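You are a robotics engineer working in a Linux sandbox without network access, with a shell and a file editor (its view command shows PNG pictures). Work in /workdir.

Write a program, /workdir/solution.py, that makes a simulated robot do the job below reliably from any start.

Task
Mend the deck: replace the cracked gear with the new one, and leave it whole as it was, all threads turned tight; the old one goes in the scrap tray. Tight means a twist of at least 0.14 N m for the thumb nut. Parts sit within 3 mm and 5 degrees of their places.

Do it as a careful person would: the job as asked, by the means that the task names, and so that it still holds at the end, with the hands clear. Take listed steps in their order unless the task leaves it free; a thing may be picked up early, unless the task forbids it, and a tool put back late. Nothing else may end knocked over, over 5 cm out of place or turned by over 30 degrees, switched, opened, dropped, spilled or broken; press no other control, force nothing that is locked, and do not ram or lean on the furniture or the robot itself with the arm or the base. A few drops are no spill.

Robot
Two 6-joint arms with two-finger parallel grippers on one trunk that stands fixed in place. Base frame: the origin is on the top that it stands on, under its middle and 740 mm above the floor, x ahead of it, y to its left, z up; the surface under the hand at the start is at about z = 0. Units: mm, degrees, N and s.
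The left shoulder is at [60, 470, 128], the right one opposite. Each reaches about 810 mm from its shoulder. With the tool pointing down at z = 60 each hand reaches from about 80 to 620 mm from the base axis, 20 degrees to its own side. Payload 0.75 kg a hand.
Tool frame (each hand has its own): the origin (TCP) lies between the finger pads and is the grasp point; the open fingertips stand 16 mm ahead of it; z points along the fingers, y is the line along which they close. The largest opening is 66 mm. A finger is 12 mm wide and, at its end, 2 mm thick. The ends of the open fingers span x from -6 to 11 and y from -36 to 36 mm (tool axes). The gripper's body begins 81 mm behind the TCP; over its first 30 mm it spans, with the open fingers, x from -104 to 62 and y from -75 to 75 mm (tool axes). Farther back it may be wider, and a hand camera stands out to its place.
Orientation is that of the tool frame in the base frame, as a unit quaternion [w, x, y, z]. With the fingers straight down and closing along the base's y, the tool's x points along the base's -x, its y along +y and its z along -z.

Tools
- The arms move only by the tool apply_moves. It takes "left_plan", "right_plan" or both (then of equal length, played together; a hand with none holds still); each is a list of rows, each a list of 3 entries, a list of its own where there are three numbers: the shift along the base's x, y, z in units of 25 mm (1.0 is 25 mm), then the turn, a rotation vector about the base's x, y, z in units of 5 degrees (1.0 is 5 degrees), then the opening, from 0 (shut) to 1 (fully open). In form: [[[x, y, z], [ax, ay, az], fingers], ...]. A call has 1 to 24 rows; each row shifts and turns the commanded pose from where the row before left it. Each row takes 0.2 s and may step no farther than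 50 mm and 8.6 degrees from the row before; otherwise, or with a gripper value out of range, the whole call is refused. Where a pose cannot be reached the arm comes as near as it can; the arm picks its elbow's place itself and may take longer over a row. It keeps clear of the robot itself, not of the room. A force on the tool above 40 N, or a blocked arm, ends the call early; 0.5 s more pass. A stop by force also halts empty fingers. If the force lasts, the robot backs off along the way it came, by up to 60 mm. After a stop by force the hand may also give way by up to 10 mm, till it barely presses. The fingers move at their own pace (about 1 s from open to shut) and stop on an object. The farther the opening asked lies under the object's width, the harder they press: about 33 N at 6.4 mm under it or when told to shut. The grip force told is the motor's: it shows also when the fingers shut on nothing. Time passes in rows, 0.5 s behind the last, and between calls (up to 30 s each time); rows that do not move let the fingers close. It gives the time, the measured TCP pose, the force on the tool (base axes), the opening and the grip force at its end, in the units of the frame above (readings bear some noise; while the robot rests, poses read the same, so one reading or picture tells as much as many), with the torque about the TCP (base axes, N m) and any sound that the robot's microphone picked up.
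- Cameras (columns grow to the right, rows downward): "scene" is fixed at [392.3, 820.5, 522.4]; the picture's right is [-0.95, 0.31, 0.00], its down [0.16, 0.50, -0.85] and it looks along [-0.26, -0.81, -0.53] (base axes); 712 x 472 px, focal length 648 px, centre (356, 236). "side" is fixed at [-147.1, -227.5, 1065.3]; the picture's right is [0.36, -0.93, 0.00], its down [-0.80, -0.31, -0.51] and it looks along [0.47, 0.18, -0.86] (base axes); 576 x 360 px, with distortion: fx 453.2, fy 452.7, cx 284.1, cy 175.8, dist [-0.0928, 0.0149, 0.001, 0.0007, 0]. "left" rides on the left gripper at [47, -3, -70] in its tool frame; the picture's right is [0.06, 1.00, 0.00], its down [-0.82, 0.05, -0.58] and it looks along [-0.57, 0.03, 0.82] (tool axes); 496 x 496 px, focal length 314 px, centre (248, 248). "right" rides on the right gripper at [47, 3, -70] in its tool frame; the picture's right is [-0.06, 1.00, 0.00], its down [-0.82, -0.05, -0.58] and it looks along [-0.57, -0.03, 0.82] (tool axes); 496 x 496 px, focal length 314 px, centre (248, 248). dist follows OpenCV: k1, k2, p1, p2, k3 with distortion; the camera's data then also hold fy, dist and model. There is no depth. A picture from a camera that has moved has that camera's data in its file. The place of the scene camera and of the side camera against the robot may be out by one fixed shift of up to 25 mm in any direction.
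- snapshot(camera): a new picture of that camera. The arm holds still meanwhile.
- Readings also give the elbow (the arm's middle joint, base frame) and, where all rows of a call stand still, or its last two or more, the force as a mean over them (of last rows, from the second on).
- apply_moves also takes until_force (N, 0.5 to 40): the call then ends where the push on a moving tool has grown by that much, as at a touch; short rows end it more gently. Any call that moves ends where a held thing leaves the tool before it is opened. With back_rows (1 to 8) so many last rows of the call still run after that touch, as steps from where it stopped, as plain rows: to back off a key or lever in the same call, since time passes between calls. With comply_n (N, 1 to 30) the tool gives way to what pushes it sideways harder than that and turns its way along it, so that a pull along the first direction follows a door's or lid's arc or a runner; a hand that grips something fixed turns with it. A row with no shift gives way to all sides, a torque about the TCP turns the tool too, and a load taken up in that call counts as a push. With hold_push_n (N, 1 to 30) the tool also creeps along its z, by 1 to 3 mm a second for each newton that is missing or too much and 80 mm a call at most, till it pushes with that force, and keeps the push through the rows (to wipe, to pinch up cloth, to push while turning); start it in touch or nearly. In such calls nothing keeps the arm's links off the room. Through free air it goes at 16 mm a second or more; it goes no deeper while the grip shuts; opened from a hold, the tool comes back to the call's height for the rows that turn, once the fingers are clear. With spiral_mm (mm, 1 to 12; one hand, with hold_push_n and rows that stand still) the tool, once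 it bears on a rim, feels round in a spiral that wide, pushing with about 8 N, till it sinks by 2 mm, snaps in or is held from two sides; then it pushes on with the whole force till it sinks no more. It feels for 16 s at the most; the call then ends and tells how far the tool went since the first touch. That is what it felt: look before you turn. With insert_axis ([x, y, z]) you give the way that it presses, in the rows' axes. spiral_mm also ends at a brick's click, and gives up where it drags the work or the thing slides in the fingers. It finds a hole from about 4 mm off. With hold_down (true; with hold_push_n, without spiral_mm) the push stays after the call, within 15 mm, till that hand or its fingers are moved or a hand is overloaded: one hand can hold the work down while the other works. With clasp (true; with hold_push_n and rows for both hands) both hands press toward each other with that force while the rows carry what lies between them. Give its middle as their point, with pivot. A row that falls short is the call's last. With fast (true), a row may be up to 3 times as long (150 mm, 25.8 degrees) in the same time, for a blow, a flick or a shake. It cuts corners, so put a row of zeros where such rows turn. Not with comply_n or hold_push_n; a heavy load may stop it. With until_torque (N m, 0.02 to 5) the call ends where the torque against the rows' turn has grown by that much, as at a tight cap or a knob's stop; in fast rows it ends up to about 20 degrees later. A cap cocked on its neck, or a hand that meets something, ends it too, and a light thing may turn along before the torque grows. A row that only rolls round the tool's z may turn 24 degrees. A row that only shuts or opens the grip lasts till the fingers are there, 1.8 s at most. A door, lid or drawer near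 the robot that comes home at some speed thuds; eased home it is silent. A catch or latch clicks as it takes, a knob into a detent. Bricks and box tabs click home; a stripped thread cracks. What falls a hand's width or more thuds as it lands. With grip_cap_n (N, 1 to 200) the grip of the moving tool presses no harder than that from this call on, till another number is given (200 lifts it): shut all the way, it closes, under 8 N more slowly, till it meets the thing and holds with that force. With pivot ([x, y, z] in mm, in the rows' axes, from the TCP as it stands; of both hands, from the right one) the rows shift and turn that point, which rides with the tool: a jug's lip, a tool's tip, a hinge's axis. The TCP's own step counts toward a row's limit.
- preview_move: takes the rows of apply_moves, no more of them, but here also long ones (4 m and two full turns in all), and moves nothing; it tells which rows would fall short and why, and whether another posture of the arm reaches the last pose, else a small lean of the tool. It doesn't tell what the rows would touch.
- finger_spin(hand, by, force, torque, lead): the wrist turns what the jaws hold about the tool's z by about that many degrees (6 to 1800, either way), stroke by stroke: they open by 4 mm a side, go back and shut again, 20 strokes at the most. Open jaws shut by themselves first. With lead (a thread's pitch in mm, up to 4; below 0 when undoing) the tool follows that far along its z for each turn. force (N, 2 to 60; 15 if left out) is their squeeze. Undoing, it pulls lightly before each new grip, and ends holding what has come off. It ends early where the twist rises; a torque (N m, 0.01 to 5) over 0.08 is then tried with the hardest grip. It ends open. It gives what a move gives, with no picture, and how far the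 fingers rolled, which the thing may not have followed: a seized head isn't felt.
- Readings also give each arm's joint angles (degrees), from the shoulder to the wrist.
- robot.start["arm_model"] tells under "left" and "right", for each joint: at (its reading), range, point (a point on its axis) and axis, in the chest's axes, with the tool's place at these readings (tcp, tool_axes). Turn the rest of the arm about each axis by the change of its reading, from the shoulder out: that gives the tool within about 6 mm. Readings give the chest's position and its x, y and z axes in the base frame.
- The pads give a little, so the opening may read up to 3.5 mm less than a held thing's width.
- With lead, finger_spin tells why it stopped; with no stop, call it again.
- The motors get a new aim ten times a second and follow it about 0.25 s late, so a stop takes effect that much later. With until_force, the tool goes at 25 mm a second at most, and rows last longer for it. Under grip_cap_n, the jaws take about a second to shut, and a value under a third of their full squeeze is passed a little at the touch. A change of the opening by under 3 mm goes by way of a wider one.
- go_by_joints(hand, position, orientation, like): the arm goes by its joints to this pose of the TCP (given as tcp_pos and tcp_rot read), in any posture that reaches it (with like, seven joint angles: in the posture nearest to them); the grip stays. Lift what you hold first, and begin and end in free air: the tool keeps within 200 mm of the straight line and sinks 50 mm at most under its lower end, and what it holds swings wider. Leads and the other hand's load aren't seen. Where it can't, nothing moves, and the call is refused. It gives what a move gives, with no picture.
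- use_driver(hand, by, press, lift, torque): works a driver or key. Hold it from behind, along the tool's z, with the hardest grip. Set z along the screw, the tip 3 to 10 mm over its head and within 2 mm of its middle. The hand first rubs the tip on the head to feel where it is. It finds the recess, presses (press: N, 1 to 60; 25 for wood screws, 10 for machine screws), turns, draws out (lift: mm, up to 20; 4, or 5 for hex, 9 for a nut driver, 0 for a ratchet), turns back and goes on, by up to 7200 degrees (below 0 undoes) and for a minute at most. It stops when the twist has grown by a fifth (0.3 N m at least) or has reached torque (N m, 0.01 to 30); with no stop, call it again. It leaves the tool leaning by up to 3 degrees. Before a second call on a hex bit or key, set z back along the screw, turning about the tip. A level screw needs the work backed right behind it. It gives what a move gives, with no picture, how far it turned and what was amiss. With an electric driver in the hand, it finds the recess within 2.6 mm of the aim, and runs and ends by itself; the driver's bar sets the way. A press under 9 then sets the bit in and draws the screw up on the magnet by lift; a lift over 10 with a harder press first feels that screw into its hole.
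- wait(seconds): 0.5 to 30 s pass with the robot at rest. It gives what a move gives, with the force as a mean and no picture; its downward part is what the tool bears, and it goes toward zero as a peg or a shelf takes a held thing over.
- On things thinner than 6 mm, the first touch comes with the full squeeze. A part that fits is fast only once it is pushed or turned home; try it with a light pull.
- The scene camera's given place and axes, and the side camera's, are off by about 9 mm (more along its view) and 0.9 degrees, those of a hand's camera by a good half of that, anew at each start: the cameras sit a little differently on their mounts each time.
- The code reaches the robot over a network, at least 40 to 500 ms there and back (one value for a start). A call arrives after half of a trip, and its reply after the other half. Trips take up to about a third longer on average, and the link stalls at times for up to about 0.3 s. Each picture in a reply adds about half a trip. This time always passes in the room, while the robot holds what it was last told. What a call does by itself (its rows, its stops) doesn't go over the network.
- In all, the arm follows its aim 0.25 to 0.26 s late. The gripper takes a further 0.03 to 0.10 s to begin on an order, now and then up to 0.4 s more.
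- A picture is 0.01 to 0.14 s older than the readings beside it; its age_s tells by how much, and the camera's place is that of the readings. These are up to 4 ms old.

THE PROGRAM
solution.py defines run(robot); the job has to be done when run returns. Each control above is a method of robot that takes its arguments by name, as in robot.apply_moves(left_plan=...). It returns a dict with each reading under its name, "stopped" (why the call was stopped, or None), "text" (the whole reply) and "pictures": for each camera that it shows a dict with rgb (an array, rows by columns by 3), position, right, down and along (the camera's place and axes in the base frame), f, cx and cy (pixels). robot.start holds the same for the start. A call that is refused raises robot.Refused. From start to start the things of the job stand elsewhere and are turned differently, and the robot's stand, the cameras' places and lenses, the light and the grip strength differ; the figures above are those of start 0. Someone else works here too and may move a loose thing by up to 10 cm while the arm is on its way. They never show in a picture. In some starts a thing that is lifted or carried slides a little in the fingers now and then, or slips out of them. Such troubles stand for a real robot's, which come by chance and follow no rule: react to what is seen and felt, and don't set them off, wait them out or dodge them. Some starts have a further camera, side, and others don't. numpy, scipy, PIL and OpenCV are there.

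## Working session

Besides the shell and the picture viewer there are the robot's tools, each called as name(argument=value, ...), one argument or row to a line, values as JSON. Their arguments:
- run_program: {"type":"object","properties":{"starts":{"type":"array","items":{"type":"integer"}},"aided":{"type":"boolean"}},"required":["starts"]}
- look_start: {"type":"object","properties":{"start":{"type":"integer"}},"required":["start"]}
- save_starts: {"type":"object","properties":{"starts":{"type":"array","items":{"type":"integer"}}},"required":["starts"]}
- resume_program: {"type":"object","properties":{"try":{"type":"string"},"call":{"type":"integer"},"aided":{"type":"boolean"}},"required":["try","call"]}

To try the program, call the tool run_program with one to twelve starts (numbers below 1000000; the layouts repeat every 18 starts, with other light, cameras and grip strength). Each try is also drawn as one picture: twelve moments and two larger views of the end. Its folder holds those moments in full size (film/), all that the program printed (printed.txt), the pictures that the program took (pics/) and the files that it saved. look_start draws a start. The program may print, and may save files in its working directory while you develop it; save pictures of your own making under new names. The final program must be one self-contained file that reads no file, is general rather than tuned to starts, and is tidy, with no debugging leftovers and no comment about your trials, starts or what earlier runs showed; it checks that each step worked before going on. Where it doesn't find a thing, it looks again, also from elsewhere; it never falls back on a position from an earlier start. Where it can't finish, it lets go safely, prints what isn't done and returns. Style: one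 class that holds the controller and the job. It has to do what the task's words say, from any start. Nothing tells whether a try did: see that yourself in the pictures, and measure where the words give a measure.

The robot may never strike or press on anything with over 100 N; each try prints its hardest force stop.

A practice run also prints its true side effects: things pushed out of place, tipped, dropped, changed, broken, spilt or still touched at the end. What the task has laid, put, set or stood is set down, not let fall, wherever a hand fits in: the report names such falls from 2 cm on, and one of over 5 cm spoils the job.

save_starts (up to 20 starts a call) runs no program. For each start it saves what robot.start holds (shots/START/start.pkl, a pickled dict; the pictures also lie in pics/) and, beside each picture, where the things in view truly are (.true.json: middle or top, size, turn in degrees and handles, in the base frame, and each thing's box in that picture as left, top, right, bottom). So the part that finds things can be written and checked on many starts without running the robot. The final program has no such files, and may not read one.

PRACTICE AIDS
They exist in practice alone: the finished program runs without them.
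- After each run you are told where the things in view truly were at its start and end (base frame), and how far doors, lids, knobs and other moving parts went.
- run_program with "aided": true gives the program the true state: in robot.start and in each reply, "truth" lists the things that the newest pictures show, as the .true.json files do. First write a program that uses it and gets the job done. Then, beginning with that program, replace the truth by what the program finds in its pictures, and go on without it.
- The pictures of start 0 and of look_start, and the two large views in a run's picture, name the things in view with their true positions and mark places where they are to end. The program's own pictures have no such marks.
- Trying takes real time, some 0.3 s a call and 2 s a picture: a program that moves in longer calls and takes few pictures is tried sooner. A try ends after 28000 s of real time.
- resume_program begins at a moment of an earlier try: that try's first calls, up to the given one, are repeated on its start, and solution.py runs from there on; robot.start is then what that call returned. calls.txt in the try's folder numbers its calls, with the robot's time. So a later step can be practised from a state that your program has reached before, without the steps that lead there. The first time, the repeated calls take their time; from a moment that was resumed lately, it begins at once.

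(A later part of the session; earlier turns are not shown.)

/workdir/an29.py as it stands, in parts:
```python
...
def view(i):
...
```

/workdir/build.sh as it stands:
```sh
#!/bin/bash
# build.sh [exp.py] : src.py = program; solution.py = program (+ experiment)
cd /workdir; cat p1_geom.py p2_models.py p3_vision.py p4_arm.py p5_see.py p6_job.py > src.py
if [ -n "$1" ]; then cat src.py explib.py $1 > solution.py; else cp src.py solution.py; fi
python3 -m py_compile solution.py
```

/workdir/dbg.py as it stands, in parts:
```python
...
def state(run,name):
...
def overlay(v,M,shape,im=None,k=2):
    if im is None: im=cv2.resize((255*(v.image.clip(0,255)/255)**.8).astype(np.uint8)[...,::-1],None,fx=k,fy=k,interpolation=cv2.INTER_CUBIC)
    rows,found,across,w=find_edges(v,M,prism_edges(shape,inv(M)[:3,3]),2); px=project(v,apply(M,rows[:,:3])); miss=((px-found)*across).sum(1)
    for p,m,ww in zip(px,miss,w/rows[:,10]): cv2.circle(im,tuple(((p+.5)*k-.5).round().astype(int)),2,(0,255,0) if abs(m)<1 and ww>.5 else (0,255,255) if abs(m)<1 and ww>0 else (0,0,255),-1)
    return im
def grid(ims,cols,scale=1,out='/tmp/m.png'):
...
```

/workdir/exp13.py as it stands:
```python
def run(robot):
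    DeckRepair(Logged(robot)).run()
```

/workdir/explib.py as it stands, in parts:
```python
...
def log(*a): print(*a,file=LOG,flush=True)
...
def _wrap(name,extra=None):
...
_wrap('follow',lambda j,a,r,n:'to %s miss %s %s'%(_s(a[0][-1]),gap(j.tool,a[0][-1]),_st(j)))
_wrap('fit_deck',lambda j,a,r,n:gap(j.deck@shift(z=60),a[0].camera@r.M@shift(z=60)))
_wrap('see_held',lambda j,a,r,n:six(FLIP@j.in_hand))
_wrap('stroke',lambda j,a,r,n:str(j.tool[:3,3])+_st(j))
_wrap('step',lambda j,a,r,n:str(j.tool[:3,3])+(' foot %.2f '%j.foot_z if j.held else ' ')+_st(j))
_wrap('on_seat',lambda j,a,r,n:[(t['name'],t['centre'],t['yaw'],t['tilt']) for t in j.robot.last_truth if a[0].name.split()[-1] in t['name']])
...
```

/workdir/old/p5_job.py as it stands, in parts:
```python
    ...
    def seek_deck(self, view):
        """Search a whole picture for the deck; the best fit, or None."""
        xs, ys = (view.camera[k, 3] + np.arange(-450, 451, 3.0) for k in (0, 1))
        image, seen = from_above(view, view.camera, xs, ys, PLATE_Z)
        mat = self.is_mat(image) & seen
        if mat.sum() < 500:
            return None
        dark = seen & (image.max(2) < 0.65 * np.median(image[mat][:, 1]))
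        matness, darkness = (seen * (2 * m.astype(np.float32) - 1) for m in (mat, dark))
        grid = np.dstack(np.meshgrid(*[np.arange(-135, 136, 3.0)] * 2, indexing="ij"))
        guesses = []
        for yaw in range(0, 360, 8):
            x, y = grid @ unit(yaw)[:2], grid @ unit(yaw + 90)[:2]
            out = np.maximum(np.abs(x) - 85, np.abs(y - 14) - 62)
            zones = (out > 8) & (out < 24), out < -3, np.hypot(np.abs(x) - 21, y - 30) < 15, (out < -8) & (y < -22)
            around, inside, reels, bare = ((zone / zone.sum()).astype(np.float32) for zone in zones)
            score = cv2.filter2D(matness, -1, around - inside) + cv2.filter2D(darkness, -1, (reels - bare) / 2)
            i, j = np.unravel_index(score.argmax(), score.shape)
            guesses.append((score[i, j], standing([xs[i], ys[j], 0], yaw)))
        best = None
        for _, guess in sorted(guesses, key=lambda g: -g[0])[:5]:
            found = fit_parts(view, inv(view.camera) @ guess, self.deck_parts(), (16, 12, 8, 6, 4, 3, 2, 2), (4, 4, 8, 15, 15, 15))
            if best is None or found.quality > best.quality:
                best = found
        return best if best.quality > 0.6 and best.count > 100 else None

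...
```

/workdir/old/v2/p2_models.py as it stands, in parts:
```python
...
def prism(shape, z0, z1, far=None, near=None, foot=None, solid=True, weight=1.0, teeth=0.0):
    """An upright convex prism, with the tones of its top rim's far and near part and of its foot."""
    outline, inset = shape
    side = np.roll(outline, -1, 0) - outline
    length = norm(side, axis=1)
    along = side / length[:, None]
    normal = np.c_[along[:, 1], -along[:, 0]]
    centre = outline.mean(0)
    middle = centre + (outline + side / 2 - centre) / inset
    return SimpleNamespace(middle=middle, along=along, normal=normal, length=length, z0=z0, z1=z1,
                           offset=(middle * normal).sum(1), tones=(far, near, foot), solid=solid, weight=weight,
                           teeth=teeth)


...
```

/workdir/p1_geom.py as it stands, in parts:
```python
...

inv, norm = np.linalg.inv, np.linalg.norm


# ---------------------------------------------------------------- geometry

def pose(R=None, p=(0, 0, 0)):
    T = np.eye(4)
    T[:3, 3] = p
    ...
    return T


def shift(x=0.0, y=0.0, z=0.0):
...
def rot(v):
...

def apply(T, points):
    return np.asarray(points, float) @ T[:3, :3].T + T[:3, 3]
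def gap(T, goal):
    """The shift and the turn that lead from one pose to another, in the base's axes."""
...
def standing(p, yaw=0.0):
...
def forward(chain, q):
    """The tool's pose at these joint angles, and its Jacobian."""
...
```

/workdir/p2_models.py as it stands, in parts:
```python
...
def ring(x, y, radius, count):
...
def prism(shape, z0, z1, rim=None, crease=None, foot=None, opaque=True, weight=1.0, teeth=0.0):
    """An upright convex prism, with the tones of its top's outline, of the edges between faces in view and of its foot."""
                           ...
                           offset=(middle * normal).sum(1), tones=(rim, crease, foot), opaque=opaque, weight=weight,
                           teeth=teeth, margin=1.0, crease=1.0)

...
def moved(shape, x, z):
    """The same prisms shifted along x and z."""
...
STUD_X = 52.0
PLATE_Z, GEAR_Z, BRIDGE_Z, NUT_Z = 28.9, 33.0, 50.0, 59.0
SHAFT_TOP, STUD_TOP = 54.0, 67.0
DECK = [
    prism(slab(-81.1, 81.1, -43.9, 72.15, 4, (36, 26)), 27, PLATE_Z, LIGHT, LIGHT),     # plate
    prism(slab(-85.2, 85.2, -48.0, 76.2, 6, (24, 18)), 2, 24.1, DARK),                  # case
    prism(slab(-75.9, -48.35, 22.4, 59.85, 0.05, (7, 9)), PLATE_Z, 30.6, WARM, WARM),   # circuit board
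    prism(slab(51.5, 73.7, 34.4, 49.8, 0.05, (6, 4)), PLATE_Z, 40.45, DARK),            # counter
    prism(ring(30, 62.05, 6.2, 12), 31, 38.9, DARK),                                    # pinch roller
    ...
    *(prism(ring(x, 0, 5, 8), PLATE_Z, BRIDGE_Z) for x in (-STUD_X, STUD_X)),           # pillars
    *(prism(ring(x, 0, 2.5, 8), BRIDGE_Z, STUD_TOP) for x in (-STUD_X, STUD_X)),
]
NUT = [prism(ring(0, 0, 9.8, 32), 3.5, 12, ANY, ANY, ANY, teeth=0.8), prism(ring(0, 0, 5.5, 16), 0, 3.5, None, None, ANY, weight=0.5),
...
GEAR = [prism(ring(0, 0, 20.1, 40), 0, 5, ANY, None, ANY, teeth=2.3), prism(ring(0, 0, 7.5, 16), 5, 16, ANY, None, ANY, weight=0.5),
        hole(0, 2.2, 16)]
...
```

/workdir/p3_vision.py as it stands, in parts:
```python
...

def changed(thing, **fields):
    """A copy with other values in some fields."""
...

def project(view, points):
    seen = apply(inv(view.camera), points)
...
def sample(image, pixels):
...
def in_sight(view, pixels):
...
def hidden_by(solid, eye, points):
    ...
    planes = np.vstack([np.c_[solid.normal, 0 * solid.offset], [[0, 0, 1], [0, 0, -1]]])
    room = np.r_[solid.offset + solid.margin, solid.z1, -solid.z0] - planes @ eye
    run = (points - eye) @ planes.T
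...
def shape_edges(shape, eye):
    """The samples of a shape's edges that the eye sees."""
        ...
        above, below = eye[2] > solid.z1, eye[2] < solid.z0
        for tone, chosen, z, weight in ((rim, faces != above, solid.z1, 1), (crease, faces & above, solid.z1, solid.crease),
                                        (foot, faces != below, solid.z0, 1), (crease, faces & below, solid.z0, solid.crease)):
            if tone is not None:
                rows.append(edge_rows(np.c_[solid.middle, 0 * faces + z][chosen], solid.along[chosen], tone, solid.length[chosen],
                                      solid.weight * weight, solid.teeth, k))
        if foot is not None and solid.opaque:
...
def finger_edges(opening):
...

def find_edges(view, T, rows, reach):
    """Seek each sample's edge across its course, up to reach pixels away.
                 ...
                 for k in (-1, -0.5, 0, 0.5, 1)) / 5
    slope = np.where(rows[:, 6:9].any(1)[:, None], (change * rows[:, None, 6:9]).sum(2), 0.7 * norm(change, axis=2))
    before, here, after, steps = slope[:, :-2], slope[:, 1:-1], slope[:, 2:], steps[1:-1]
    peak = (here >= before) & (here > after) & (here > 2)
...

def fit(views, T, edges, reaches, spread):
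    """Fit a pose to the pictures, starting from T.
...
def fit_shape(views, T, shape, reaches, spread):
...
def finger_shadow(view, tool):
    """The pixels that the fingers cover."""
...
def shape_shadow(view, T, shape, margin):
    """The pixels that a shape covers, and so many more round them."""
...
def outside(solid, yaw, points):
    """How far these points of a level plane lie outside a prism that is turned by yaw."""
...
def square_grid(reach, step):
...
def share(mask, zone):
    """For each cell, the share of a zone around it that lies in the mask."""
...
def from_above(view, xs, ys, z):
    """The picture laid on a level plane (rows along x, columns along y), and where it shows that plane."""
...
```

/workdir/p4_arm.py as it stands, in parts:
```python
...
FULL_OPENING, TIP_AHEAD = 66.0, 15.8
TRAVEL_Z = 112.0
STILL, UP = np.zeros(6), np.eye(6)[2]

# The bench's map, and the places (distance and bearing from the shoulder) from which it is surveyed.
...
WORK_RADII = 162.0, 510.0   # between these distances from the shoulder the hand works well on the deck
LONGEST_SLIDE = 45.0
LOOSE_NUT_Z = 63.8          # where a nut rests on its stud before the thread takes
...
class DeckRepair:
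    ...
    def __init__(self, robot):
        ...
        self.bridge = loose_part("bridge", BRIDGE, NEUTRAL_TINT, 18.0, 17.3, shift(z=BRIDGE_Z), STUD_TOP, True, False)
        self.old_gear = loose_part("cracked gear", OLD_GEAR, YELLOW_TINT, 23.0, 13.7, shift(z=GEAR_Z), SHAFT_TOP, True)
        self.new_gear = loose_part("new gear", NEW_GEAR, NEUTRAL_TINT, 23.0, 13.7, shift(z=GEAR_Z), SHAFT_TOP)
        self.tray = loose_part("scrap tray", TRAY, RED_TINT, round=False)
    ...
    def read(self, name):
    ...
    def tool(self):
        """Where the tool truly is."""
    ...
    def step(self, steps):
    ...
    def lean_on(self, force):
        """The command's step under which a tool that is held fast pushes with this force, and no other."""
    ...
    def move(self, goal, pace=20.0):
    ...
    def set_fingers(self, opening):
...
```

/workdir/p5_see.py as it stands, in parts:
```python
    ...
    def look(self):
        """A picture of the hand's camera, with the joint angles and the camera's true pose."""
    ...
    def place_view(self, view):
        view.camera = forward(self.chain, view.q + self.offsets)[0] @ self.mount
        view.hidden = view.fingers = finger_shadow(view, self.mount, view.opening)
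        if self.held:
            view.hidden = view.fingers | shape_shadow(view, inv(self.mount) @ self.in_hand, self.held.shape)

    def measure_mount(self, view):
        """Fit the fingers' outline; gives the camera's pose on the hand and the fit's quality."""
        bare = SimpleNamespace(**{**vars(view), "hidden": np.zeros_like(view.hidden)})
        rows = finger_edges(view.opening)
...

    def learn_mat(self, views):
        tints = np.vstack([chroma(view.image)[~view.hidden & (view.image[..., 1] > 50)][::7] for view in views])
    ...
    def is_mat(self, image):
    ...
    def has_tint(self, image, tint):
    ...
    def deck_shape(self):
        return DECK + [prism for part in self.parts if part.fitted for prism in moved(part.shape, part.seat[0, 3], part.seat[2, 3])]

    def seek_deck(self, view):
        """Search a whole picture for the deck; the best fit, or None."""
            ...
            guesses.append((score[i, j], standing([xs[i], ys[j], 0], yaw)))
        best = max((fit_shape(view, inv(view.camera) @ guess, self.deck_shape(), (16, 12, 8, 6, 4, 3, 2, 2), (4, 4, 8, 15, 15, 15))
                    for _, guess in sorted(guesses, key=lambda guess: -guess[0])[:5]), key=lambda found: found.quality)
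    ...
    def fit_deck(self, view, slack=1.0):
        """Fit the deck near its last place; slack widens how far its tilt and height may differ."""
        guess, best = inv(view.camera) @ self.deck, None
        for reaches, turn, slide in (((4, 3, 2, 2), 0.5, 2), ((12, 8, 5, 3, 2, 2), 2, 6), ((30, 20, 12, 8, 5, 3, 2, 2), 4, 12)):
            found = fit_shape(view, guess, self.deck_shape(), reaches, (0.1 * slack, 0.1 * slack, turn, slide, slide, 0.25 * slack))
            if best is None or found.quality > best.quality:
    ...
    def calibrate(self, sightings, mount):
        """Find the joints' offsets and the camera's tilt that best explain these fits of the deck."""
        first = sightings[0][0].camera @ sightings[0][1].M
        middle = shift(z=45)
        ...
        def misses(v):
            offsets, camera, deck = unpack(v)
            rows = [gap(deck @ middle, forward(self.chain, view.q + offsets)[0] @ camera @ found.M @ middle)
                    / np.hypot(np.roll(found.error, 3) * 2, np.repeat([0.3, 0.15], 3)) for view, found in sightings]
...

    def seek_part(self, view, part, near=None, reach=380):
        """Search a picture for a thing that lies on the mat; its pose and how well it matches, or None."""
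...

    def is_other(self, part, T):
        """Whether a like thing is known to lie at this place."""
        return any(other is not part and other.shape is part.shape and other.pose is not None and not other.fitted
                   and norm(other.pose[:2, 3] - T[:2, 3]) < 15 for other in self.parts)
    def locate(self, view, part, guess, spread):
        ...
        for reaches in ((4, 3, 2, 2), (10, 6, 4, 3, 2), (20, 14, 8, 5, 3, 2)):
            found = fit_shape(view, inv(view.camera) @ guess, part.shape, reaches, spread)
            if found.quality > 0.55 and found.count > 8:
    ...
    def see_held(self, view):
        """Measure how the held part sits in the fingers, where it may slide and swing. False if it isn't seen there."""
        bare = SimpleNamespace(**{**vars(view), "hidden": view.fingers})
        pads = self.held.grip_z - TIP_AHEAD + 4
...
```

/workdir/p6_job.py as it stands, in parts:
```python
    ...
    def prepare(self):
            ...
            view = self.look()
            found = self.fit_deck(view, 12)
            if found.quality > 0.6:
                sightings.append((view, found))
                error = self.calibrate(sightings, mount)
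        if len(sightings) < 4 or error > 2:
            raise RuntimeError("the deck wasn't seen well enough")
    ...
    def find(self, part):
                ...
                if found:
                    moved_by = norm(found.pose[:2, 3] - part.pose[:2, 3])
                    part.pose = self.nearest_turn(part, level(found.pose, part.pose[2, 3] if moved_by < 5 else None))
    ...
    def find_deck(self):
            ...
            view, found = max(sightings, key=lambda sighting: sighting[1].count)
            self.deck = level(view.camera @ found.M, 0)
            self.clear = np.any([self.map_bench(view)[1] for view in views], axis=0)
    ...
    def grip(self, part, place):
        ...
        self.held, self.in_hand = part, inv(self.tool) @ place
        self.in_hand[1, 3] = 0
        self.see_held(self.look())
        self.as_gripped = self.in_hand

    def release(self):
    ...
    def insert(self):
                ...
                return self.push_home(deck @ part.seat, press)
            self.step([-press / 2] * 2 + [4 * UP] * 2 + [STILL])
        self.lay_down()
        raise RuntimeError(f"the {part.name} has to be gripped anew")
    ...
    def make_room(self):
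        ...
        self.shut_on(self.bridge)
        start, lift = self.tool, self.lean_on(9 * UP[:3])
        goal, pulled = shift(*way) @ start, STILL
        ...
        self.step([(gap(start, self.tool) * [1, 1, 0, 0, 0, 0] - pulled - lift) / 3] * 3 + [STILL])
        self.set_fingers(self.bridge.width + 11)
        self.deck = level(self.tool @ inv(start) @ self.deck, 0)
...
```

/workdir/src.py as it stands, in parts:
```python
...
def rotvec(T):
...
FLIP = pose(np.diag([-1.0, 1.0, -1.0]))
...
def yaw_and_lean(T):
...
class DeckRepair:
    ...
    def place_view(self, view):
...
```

```bash
cd /workdir && python3 - <<'E'
import re
s=open('p2_models.py').read()
s=s.replace("teeth=teeth, margin=1.0, crease=1.0)","teeth=teeth)")
s=s.replace("""    *(prism(ring(x, 0, 2.5, 8), BRIDGE_Z, STUD_TOP) for x in (-STUD_X, STUD_X)),
""","""    *(prism(ring(x, 0, 2.5, 8), BRIDGE_Z, STUD_TOP) for x in (-STUD_X, STUD_X)),        # studs
    prism(ring(0, 0, 2, 8), PLATE_Z, SHAFT_TOP),                                        # shaft
""")
open('p2_models.py','w').write(s)
s=open('p3_vision.py').read()
s=s.replace("solid.offset + solid.margin","solid.offset + 1")
s=s.replace("""        for tone, chosen, z, weight in ((rim, faces != above, solid.z1, 1), (crease, faces & above, solid.z1, solid.crease),
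                                        (foot, faces != below, solid.z0, 1), (crease, faces & below, solid.z0, solid.crease)):""","""        for tone, chosen, z in ((rim, faces != above, solid.z1), (crease, faces & above, solid.z1),
                                (foot, faces != below, solid.z0), (crease, faces & below, solid.z0)):""")
s=s.replace("solid.weight * weight, solid.teeth, k","solid.weight, solid.teeth, k")
a=s.index('def changed'); b=s.index('def project'); ch=s[a:b]; s=s[:a]+s[b:]
open('p3_vision.py','w').write(s)
s=open('p1_geom.py').read()
s=s.replace("def pose(R=None",ch+"def pose(R=None",1).replace("inv, norm = np.linalg.inv, np.linalg.norm\n","inv, norm = np.linalg.inv, np.linalg.norm\nSTILL, UP = np.zeros(6), np.eye(6)[2]\n")
open('p1_geom.py','w').write(s)
s=open('p4_arm.py').read()
s=s.replace("STILL, UP = np.zeros(6), np.eye(6)[2]\n","").replace("OLD_GEAR","GEAR").replace("NEW_GEAR","GEAR").replace("LONGEST_SLIDE = 45.0","LONGEST_SLIDE = 40.0")
open('p4_arm.py','w').write(s)

s=open('p5_see.py').read()
s=s.replace('''        view.camera = forward(self.chain, view.q + self.offsets)[0] @ self.mount
        view.hidden = view.fingers = finger_shadow(view, self.mount, view.opening)
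        if self.held:
            view.hidden = view.fingers | shape_shadow(view, inv(self.mount) @ self.in_hand, self.held.shape)
''','''        tool = forward(self.chain, view.q + self.offsets)[0]
        view.camera = tool @ self.mount
        view.hidden = view.fingers = finger_shadow(view, tool)
        if self.held:
            view.hidden = view.fingers | shape_shadow(view, tool @ self.in_hand, self.held.shape, 6)
''')
a=s.index("        bare = SimpleNamespace(**{**vars(view), \"hidden\": np.zeros_like"); b=s.index("    def learn_mat")
s=s[:a]+'''        view = changed(view, camera=np.eye(4), hidden=np.zeros_like(view.hidden))
        rows = finger_edges(view.opening)
        rows[:, :3], rows[:, 3:6] = apply(inv(self.given_mount), rows[:, :3]), rows[:, 3:6] @ self.given_mount[:3, :3]
        shifts = np.mgrid[-12:12.1:1, -12:12.1:1, -26:26.1:2].reshape(3, -1).T
        pixels = project(view, rows[:, :3] + shifts[:, None])
        along = project(view, rows[:, :3] + rows[:, 3:6]) - project(view, rows[:, :3])
        across = 4 * np.c_[-along[:, 1], along[:, 0]] / norm(along, axis=1)[:, None]
        light = np.log(view.image.mean(2) + 10)
        contrast = np.clip(sample(light, pixels + across) - sample(light, pixels - across), -0.7, 0.7)
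        found = fit([view], shift(*shifts[contrast.mean(1).argmax()]), lambda eye: rows, (8, 6, 3, 2), (0.4, 0.4, 0.4, 4, 4, 8))
        return self.given_mount @ inv(found.pose), found.quality

'''+s[b:]
s=s.replace("[prism for part in self.parts if part.fitted for prism in moved(","[solid for part in self.parts if part.fitted for solid in moved(")
s=s.replace("fit_shape(view, inv(view.camera) @ guess, self.deck_shape()","fit_shape([view], guess, self.deck_shape()")
s=s.replace("guess, best = inv(view.camera) @ self.deck, None","best = None").replace("found = fit_shape(view, guess, self.deck_shape(), reaches,","found = fit_shape([view], self.deck, self.deck_shape(), reaches,")
s=s.replace("first = sightings[0][0].camera @ sightings[0][1].M","first = sightings[0][1].pose")
s=s.replace("forward(self.chain, view.q + offsets)[0] @ camera @ found.M @ middle)","forward(self.chain, view.q + offsets)[0] @ camera @ inv(view.camera) @ found.pose @ middle)")
a=s.index("    def seek_part"); b=s.index("    def is_other")
s=s[:a]+'''    def spots(self, view, part, near=None, reach=380):
        """Where a picture shows something of a part's tint and size on the mat: scores and rough poses, the best first."""
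        body = part.shape[0]
        size = norm(body.middle, axis=1).max()
        cell = float(np.clip(size / 10, 1.5 if reach < 200 else 2.0, 2.5 if part is self.bridge else 4.0))
        xs, ys = ((view.camera if near is None else near)[k, 3] + np.arange(-reach, reach, cell) for k in (0, 1))
        image, seen = from_above(changed(view, hidden=view.hidden | shape_shadow(view, self.deck, DECK[:2], 1)), xs, ys, body.z1)
        seen &= np.hypot(xs[:, None] - view.camera[0, 3], ys - view.camera[1, 3]) < 1.4 * view.camera[2, 3]
        like, mat = seen & self.has_tint(image, part.tint), seen & self.is_mat(image)
        grid, spots = square_grid(size + 12, cell), []
        for yaw in (0,) if part.round else range(0, 180, 6):
            out = outside(body, yaw, grid)
            within, around = out < -1, (out > 3) & (out < 11)
            seen_within, seen_around = (np.maximum(share(seen, zone), 0.6) for zone in (within, around))
            score = share(like, within) / seen_within * share(mat, around) / seen_around * (1 - share(like, around) / seen_around)
            for _ in range(4 if part.round else 1):
                i, j = np.unravel_index(score.argmax(), score.shape)
                spots.append((score[i, j], standing([xs[i], ys[j], 0], yaw)))
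                score[np.hypot(xs[:, None] - xs[i], ys - ys[j]) < 20] = 0
        return sorted((spot for spot in spots if spot[0] > 0.3 and not self.is_other(part, spot[1])), key=lambda spot: -spot[0])

    def seek_part(self, view, part, near=None, reach=380):
        """Search a picture for a thing that stands upright on the mat; the best fit, or None."""
        best = None
        for score, guess in self.spots(view, part, near, reach)[:3]:
            found = fit_shape([view], guess, part.shape, (8, 5, 3, 2), (0.2, 0.2, 5, 4, 4, 2))
            found.match = score * found.quality
            if score > 0.4 and found.quality > 0.7 and (not best or found.match > best.match):
                best = found
        return best

'''+s[b:]
s=s.replace("other.shape is part.shape and other.pose","other.name == part.name and other.pose")
s=s.replace("fit_shape(view, inv(view.camera) @ guess, part.shape, reaches, spread)","fit_shape([view], guess, part.shape, reaches, spread)")
s=s.replace("view.camera @ found.M","found.pose")
a=s.index("        bare = SimpleNamespace(**{**vars(view), \"hidden\": view.fingers")
s=s[:a]+'''        view, pads = changed(view, camera=self.mount, hidden=view.fingers), shift(z=self.held.grip_z - TIP_AHEAD + 4)
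        shape = moved(self.held.shape, 0, -pads[2, 3])
        best = fit_shape([view], self.as_gripped @ pads, shape, (6, 4, 3, 2, 2), (0.3, 3, 0.5, 1.5, 0.3, 0.4))
        for reaches in ((8, 5, 3, 2, 2), (24, 16, 10, 6, 4, 3, 2, 2)):
            found = fit_shape([view], self.in_hand @ pads, shape, reaches, (0.5, 15, 0.5, 4, 0.3, 4))
            if found.quality > best.quality + 0.08:
                best = found
        if best.quality > 0.55:
            self.in_hand = best.pose @ inv(pads)
        return best.quality > 0.55
'''
open('p5_see.py','w').write(s)

s=open('p6_job.py').read()
s=s.replace("view.camera @ found.M","found.pose")
s=s.replace('''            found = self.fit_deck(view, 12)
            if found.quality > 0.6:
''','''            found = self.fit_deck(view, 12)
            if found.quality < 0.7:
                found = self.seek_deck(view)
            if found:
''')
s=s.replace('''        self.in_hand[1, 3] = 0
        self.see_held(self.look())
''','''        self.in_hand[1, 3] = 0
        self.as_gripped = self.in_hand
        self.see_held(self.look())
''')
s=s.replace('''            self.step([-press / 2] * 2 + [4 * UP] * 2 + [STILL])
''','''            self.step([-press / 2] * 2)
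            self.move(shift(z=8) @ self.tool, 3)
''')
a=s.index("        start, lift = self.tool, self.lean_on"); b=s.index("        self.set_fingers(self.bridge.width + 11)")
s=s[:a]+'''        start, ahead = self.tool, np.r_[way, 0] / norm(way)
        self.step([self.lean_on(7 * ahead + 9 * UP[:3]) / 3] * 3 + [STILL])
        for _ in range(12):
            rest = way - gap(start, self.tool)[:2]
            if rest @ ahead[:2] < 3:
                break
            self.step([self.lean_on((9 + self.push) * UP[:3])])
            self.move(shift(*rest * min(1, 8 / norm(rest))) @ self.tool, 3)
        self.step([self.lean_on(self.read("wrist_force")) / 3] * 3 + [STILL])
'''+s[b:]
open('p6_job.py','w').write(s)

s=open('explib.py').read()
s=s.replace("a[0].camera@r.M@shift","r.pose@shift")
s=s.replace("_wrap('step',","_wrap('spots',lambda j,a,r,n:['%.2f'%x[0] for x in r[:3]])\n_wrap('step',")
open('explib.py','w').write(s)
s=open('dbg.py').read()
s=s.replace("OLD_GEAR","GEAR").replace("NEW_GEAR","GEAR")
a=s.index("    rows,found,across,w=find_edges"); b=s.index("    return im")
s=s[:a]+'''    m=find_edges(v,M,shape_edges(shape,apply(inv(M),v.camera[:3,3])),2); P=apply(M,m[:,:3]); px=project(v,P); miss=(P*m[:,3:6]).sum(1)-m[:,6]
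    for p,e,ww,ro in zip(px,miss,m[:,7]/m[:,8],m[:,9]): ok=abs(e)<max(1,ro/2); cv2.circle(im,tuple(((p+.5)*k-.5).round().astype(int)),2 if k>1.5 else 1,(0,255,0) if ok and ww>.5 else (0,255,255) if ok and ww>0 else (0,0,255),-1)
'''+s[b:]
open('dbg.py','w').write(s)
E
./build.sh exp13.py; sed -n '/def calibrate/,/def spots/p' p5_see.py
```

```text
    def calibrate(self, sightings, mount):
        """Find the joints' offsets and the camera's tilt that best explain these fits of the deck."""
        first = sightings[0][1].pose
        middle = shift(z=45)
        spread = np.r_[0.01, 1.5, 1.5, 2.5, 2.5, 2.5, 0.3, 0.3, 0.3, 0.2, 0.2, 0.3]
        about_tips = inv(mount) @ shift(z=10)

        def unpack(v):
            deck = standing([*(first[:2, 3] + v[12:14]), 0], heading(first[:3, 0]) + v[14])
            return v[:6], mount @ about_tips @ nudge(v[6:12]) @ inv(about_tips), deck

        def misses(v):
            offsets, camera, deck = unpack(v)
            rows = [gap(deck @ middle, forward(self.chain, view.q + offsets)[0] @ camera @ inv(view.camera) @ found.pose @ middle)
                    / np.hypot(np.roll(found.error, 3) * 2, np.repeat([0.3, 0.15], 3)) for view, found in sightings]
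            return np.r_[np.ravel(rows), v[:12] / spread]

        solved = minimise(misses, np.zeros(15))
        self.offsets, self.mount, self.deck = unpack(solved)
        return np.sqrt(np.mean(misses(solved) ** 2))

    def spots(self, view, part, near=None, reach=380):
```

```bash
cd /workdir && cat > an38.py <<'E'
from dbg import *
import re,time
for s,st,name,cs in ((25,'t01','tray',(161,175,189)),(24,'t01','bridge',(226,240,254)),(26,'t01','tray',range(155,200)),(19,'t01','tray',range(152,175))):
    R,j,V=state(f'022_start{s}',st); part=getattr(j,name); out=[]
    if j.held: j.held.shape=GEAR
    for c in cs:
        if c in V:
            v=V[c]; j.place_view(v)
            if v.camera[2,3]>250 or norm(v.camera[:2,3]-part.pose[:2,3])>150: continue
            f=j.seek_part(v,part,part.pose,150); out.append((c,['%.2f'%x[0] for x in j.spots(v,part,part.pose,150)[:1]],f and '%.2f'%f.quality))
    print(s,name,out)
# held
for s,st,cs in ((22,'t01',range(178,215)),(23,'s07',range(249,256)),(23,'s08',range(277,284)),(23,'t03',range(309,333))):
    R,j,V=state(f'022_start{s}',st); out=[]
    for c in cs:
        if c in V and V[c].opening<20 and V[c].opening>5:
            v=V[c]; j.held=None; j.place_view(v); tool=v.camera@inv(j.mount)
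            j.held=j.new_gear if v.opening<15 else j.bridge if v.opening<18 else j.nuts[0]
            if not out: j.as_gripped=j.in_hand=inv(tool)@standing([*tool[:2,3],0],yaw_and_lean(tool)[0]); 
            j.place_view(v); t=time.time(); ok=j.see_held(v); M=FLIP@j.in_hand
            if not out: j.as_gripped=j.in_hand
            out.append('%d:%.1f,%.1f,%.1f/%.0f%s'%(c,*M[:3,3],rotvec(M)[1],'' if ok else '?'))
    print(s,j.held.name,'  '.join(out))
for s in (18,20,22,24,26):
    R,j,V=state(f'022_start{s}','s01'); out=[]
    for c in sorted(V)[6:11]:
        v=V[c]; j.place_view(v); t=time.time(); f=j.fit_deck(v); out.append('%.2f/%d %.2fs'%(f.quality,f.count,time.time()-t))
    print(s,out)
E
python3 an38.py
```

```text
25 tray [(161, ['0.96'], '0.92'), (175, ['0.90'], '0.85'), (189, ['0.93'], '0.87')]
24 bridge [(226, ['0.97'], '1.00'), (240, ['0.97'], '1.00'), (254, ['0.98'], '1.00')]
26 tray [(156, ['0.66'], '0.83'), (174, ['0.66'], '1.00'), (192, ['0.67'], '1.00')]
19 tray [(157, ['0.76'], '0.90')]
22 new gear 179:1.7,0.2,-22.8/-0  182:1.7,0.2,-22.8/-0?  186:1.7,0.2,-22.8/-0?  188:1.7,0.2,-22.8/-0?  192:1.7,0.2,-22.8/-0?  194:2.2,0.1,-22.9/-2  198:2.2,0.1,-22.9/-2?  200:2.2,0.1,-22.9/-2?  204:2.2,0.1,-22.9/-2?  206:2.2,0.1,-22.9/-2?  210:2.2,0.1,-22.9/-2?  212:2.3,0.1,-22.7/-2
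23 new gear 249:0.5,-0.0,-22.1/1  252:0.7,-0.0,-22.3/1  254:0.6,0.0,-22.2/1
23 bridge 277:0.2,-0.0,-16.9/0  280:0.2,0.0,-16.9/0  282:0.2,0.0,-16.8/0
23 thumb nut 309:2.4,0.0,-20.1/0  312:3.1,0.1,-20.2/-1  314:3.2,0.1,-20.2/-1  321:2.5,0.0,-20.1/-0  323:2.8,0.1,-20.3/-1  330:2.1,0.0,-20.2/-0  332:2.4,0.1,-20.4/-1
18 ['0.93/423 0.04s', '0.90/301 0.04s', '0.90/369 0.04s', '0.90/337 0.04s', '0.93/407 0.04s']
20 ['0.87/378 0.07s', '0.92/392 0.07s', '0.87/356 0.07s', '0.90/311 0.06s', '0.84/342 0.07s']
22 ['0.87/364 0.04s', '0.88/272 0.04s', '0.88/350 0.05s', '0.87/305 0.04s', '0.87/377 0.05s']
24 ['0.96/397 0.04s', '0.92/328 0.05s', '0.92/356 0.04s', '0.93/327 0.04s', '0.95/339 0.04s']
26 ['0.88/354 0.06s', '0.88/341 0.04s', '0.89/369 0.04s', '0.90/332 0.06s', '0.91/290 0.06s']
```

```bash
cd /workdir && cat > an39.py <<'E'
from dbg import *
R,j,V=state('022_start22','t01'); ims=[]
for c in (179,182,186,194):
    v=V[c]; j.held=None; j.place_view(v); tool=v.camera@inv(j.mount)
    if c==179: j.held=j.new_gear; j.as_gripped=j.in_hand=inv(tool)@standing([*tool[:2,3],0],yaw_and_lean(tool)[0]); j.see_held(v); ih=j.in_hand
    ims.append(overlay(v,tool@ih,GEAR,k=3)[300:900,420:1020])
grid(ims,2)
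E
python3 an39.py
```

```text
(no output)
```

View /tmp/m.png

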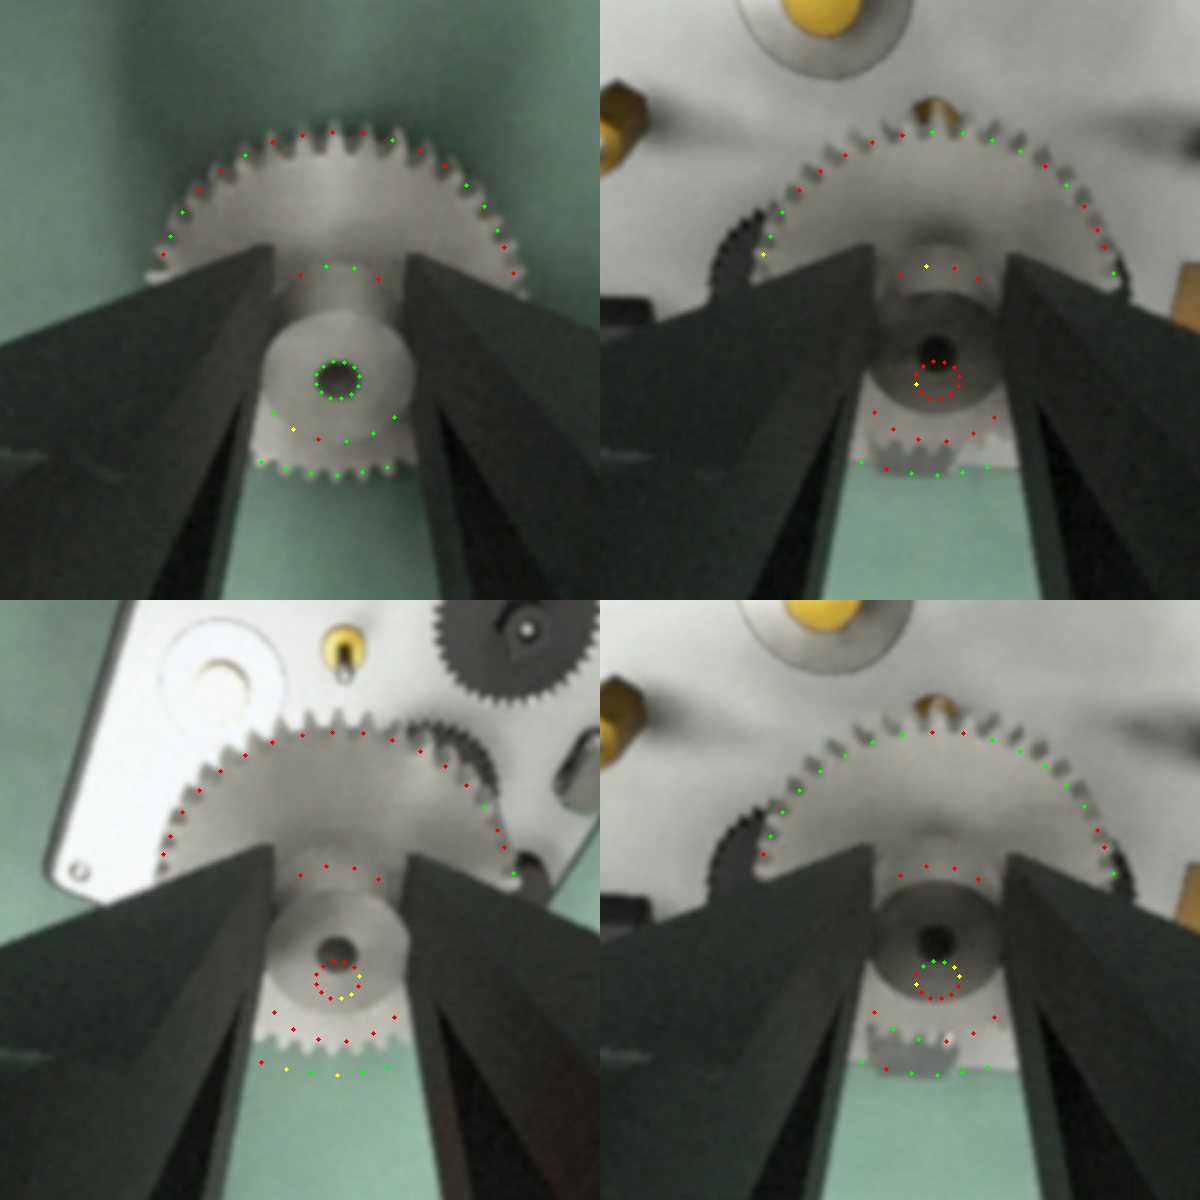

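```bash
cd /workdir && python3 - <<'E'
s=open('p3_vision.py').read()
s=s.replace('''def fit(views, T''','''def contrast(view, rows, poses, blur):
    """How clearly the blurred picture shows these edges under each of many poses, from 0 to 1."""
    image = cv2.GaussianBlur(view.image, (0, 0), blur)
    pixels, ahead = (project(view, points @ poses[:, :3, :3].transpose(0, 2, 1) + poses[:, None, :3, 3])
                     for points in (rows[:, :3], rows[:, :3] + rows[:, 3:6]))
    across = (ahead - pixels)[..., ::-1] * [-blur, blur] / np.maximum(norm(ahead - pixels, axis=2, keepdims=True), 1e-3)
    slope = edge_slope(sample(image, pixels - across) - sample(image, pixels + across), rows[:, 6:9])
    weight = in_sight(view, pixels) * rows[:, 10]
    return (slope / (np.abs(slope) + 20) * weight).sum(1) / np.maximum(weight.sum(1), rows[:, 10].sum() / 3)


def fit(views, T''',1)
s=s.replace('''    slope = np.where(rows[:, 6:9].any(1)[:, None], (change * rows[:, None, 6:9]).sum(2), 0.7 * norm(change, axis=2))
''','''    slope = edge_slope(change, rows[:, None, 6:9])
''')
s=s.replace('''def find_edges(view''','''def edge_slope(change, tone):
    return np.where(tone.any(-1), (change * tone).sum(-1), 0.7 * norm(change, axis=-1))


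def find_edges(view''',1)
open('p3_vision.py','w').write(s)
s=open('p1_geom.py').read()
s=s.replace('''def apply(T''','''def shifts(xs, ys, zs):
    """The poses of all shifts on a grid."""
    poses = np.tile(np.eye(4), (len(xs) * len(ys) * len(zs), 1, 1))
    poses[:, :3, 3] = np.stack(np.meshgrid(xs, ys, zs), -1).reshape(-1, 3)
    return poses


def apply(T''',1)
open('p1_geom.py','w').write(s)
s=open('p5_see.py').read()
a=s.index("        shifts = np.mgrid"); b=s.index("        return self.given_mount @ inv(found.pose)")
s=s[:a]+'''        guesses = shifts(range(-12, 13), range(-12, 13), range(-26, 27, 2))
        found = fit([view], guesses[contrast(view, rows, guesses, 3).argmax()], lambda eye: rows, (8, 6, 3, 2), (0.4, 0.4, 0.4, 4, 4, 8))
'''+s[b:]
a=s.index("        best = fit_shape([view], self.as_gripped @ pads")
s=s[:a]+'''        gripped = self.as_gripped @ pads
        rows, slides = shape_edges(shape, apply(inv(gripped), self.mount[:3, 3])), shifts(np.arange(-10, 10.1, 0.8), [0], range(-10, 7, 2))
        guesses = []
        for swing in range(-36, 37, 4):
            poses = slides @ gripped @ pose(rot([0, swing, 0]))
            scores = contrast(view, rows, poses, 1.5)
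            guesses.append((scores.max(), poses[scores.argmax()]))
        best = fit_shape([view], self.in_hand @ pads, shape, (4, 3, 2, 2), (0.3, 3, 0.5, 1.5, 0.3, 1))
        for _, guess in sorted(guesses, key=lambda guess: -guess[0])[:4]:
            found = fit_shape([view], guess, shape, (6, 4, 3, 2, 2), (0.5, 5, 0.5, 2, 0.3, 2))
            if found.quality > best.quality + 0.05:
                best = found
        if best.quality > 0.5:
            self.in_hand = best.pose @ inv(pads)
        return best.quality > 0.5
'''
open('p5_see.py','w').write(s)
E
./build.sh exp13.py; cat > an40.py <<'E'
from dbg import *
import time,src
for s,st,cs in ((22,'t01',range(178,215)),(23,'s07',range(249,256)),(23,'s08',range(277,284)),(23,'t03',range(309,333)),(19,'t01',range(151,230,6)),(21,'t01',range(157,224,6)),(25,'t01',range(154,300,1))):
    R,j,V=state(f'022_start{s}',st); out=[]; ims=[]
    for c in cs:
        if c in V and V[c].opening<20 and V[c].opening>5:
            v=V[c]; j.held=None; j.place_view(v); tool=v.camera@inv(j.mount)
            j.held=j.new_gear if v.opening<15 else j.bridge if v.opening<18 else j.nuts[0]
            if not out: j.as_gripped=j.in_hand=inv(tool)@standing([*tool[:2,3],0 if tool[2,3]<40 else 33],yaw_and_lean(tool)[0]); 
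            j.place_view(v); t=time.time(); ok=j.see_held(v); M=FLIP@j.in_hand; t=time.time()-t
            if not out: j.as_gripped=j.in_hand
            q=fit_shape([changed(v,hidden=v.fingers)],tool@j.in_hand,j.held.shape,(2,),(.01,)*6).quality
            out.append('%d:%.1f,%.1f/%.0f q%.0f'%(c,*M[[0,2],3],rotvec(M)[1],q*100)); ims.append(overlay(changed(v,hidden=v.fingers),tool@j.in_hand,j.held.shape,k=2)[200:600,280:680])
    print(s,j.held.name,'%.2fs'%t,'  '.join(out[::max(1,len(out)//12)]))
    if s==22: grid(ims,4)
for s in range(18,27):
    R,j,V=state(f'022_start{s}','s01'); vs=[V[c] for c in sorted(V)[:3]]
    print(s,[(lambda m:'%.2f %.1f'%(m[1],norm((m[0]-j.mount)[:3,3])))(j.measure_mount(v)) for v in vs])
E
python3 an40.py
```

```text
22 new gear 0.24s 179:3.2,-24.9/-1 q78  182:1.0,-27.3/1 q76  186:1.3,-27.5/0 q80  188:0.5,-26.6/1 q76  192:1.6,-27.9/0 q78  194:0.7,-28.2/-1 q69  198:1.1,-29.6/0 q74  200:0.6,-29.2/1 q80  204:1.5,-30.3/0 q79  206:1.0,-29.7/1 q69  210:1.8,-30.7/0 q77  212:0.1,-28.2/1 q69
23 new gear 0.25s 249:4.1,-26.6/-0 q84  252:1.0,-22.7/1 q78  254:0.9,-22.7/1 q73
23 bridge 0.30s 277:0.2,-16.8/0 q94  280:0.2,-16.9/0 q94  282:0.2,-16.8/0 q94
23 thumb nut 0.21s 309:2.4,-20.2/0 q96  312:3.1,-20.2/-1 q100  314:3.3,-20.3/-1 q100  321:2.6,-20.2/-0 q100  323:2.8,-20.4/-1 q100  330:2.4,-20.4/-0 q98  332:2.6,-20.6/-1 q98
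19 new gear 0.21s 151:-3.7,-22.0/22 q63  157:-1.7,-25.5/1 q74  163:-1.2,-26.2/1 q74  169:-1.2,-26.1/1 q73  175:-1.3,-27.5/1 q71  181:-1.2,-28.3/1 q71  187:-1.4,-28.0/2 q69  193:-1.4,-28.0/2 q66  199:-1.0,-28.4/1 q71  205:-1.1,-28.4/2 q71  211:-1.2,-28.2/2 q67  217:-1.0,-28.4/1 q74  223:-1.2,-28.2/2 q69  229:-1.2,-28.3/2 q69
21 new gear 0.26s 157:-1.4,-18.0/13 q56  163:-0.4,-26.6/2 q73  169:0.3,-26.8/2 q76  175:-2.1,-6.0/48 q81  181:-0.1,-25.5/2 q72  187:0.6,-25.9/2 q74  193:-1.5,-6.6/49 q78  199:0.3,-25.5/2 q75  205:0.7,-26.0/2 q71  211:-0.5,-8.5/49 q77  217:0.3,-25.5/2 q73  223:0.8,-26.1/2 q72
25 new gear 0.24s 154:-3.4,-22.9/21 q63  169:-0.4,-23.6/1 q81  179:-0.1,-23.9/1 q71  189:-0.3,-23.7/1 q74  199:-0.2,-23.9/1 q73  209:-0.0,-23.9/1 q81  221:-0.0,-24.0/1 q69  231:-0.1,-23.8/1 q75  241:-0.0,-23.8/1 q81  251:-0.5,-23.2/1 q80  261:-0.1,-23.7/1 q76  271:-0.1,-23.7/1 q80  283:-0.1,-23.7/1 q78  293:-0.0,-23.7/1 q73
18 ['1.00 0.6', '0.99 0.7', '0.98 0.7']
19 ['0.98 0.6', '0.97 0.5', '0.97 0.5']
20 ['0.93 0.4', '0.98 0.3', '1.00 0.5']
21 ['1.00 0.4', '0.98 0.4', '0.96 0.4']
22 ['1.00 0.3', '1.00 0.5', '0.98 0.5']
23 ['1.00 0.2', '0.97 0.3', '0.99 0.3']
24 ['0.99 0.2', '0.97 0.2', '1.00 0.2']
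25 ['1.00 0.3', '0.97 0.4', '0.98 0.4']
26 ['1.00 0.2', '1.00 0.3', '0.96 0.3']
```

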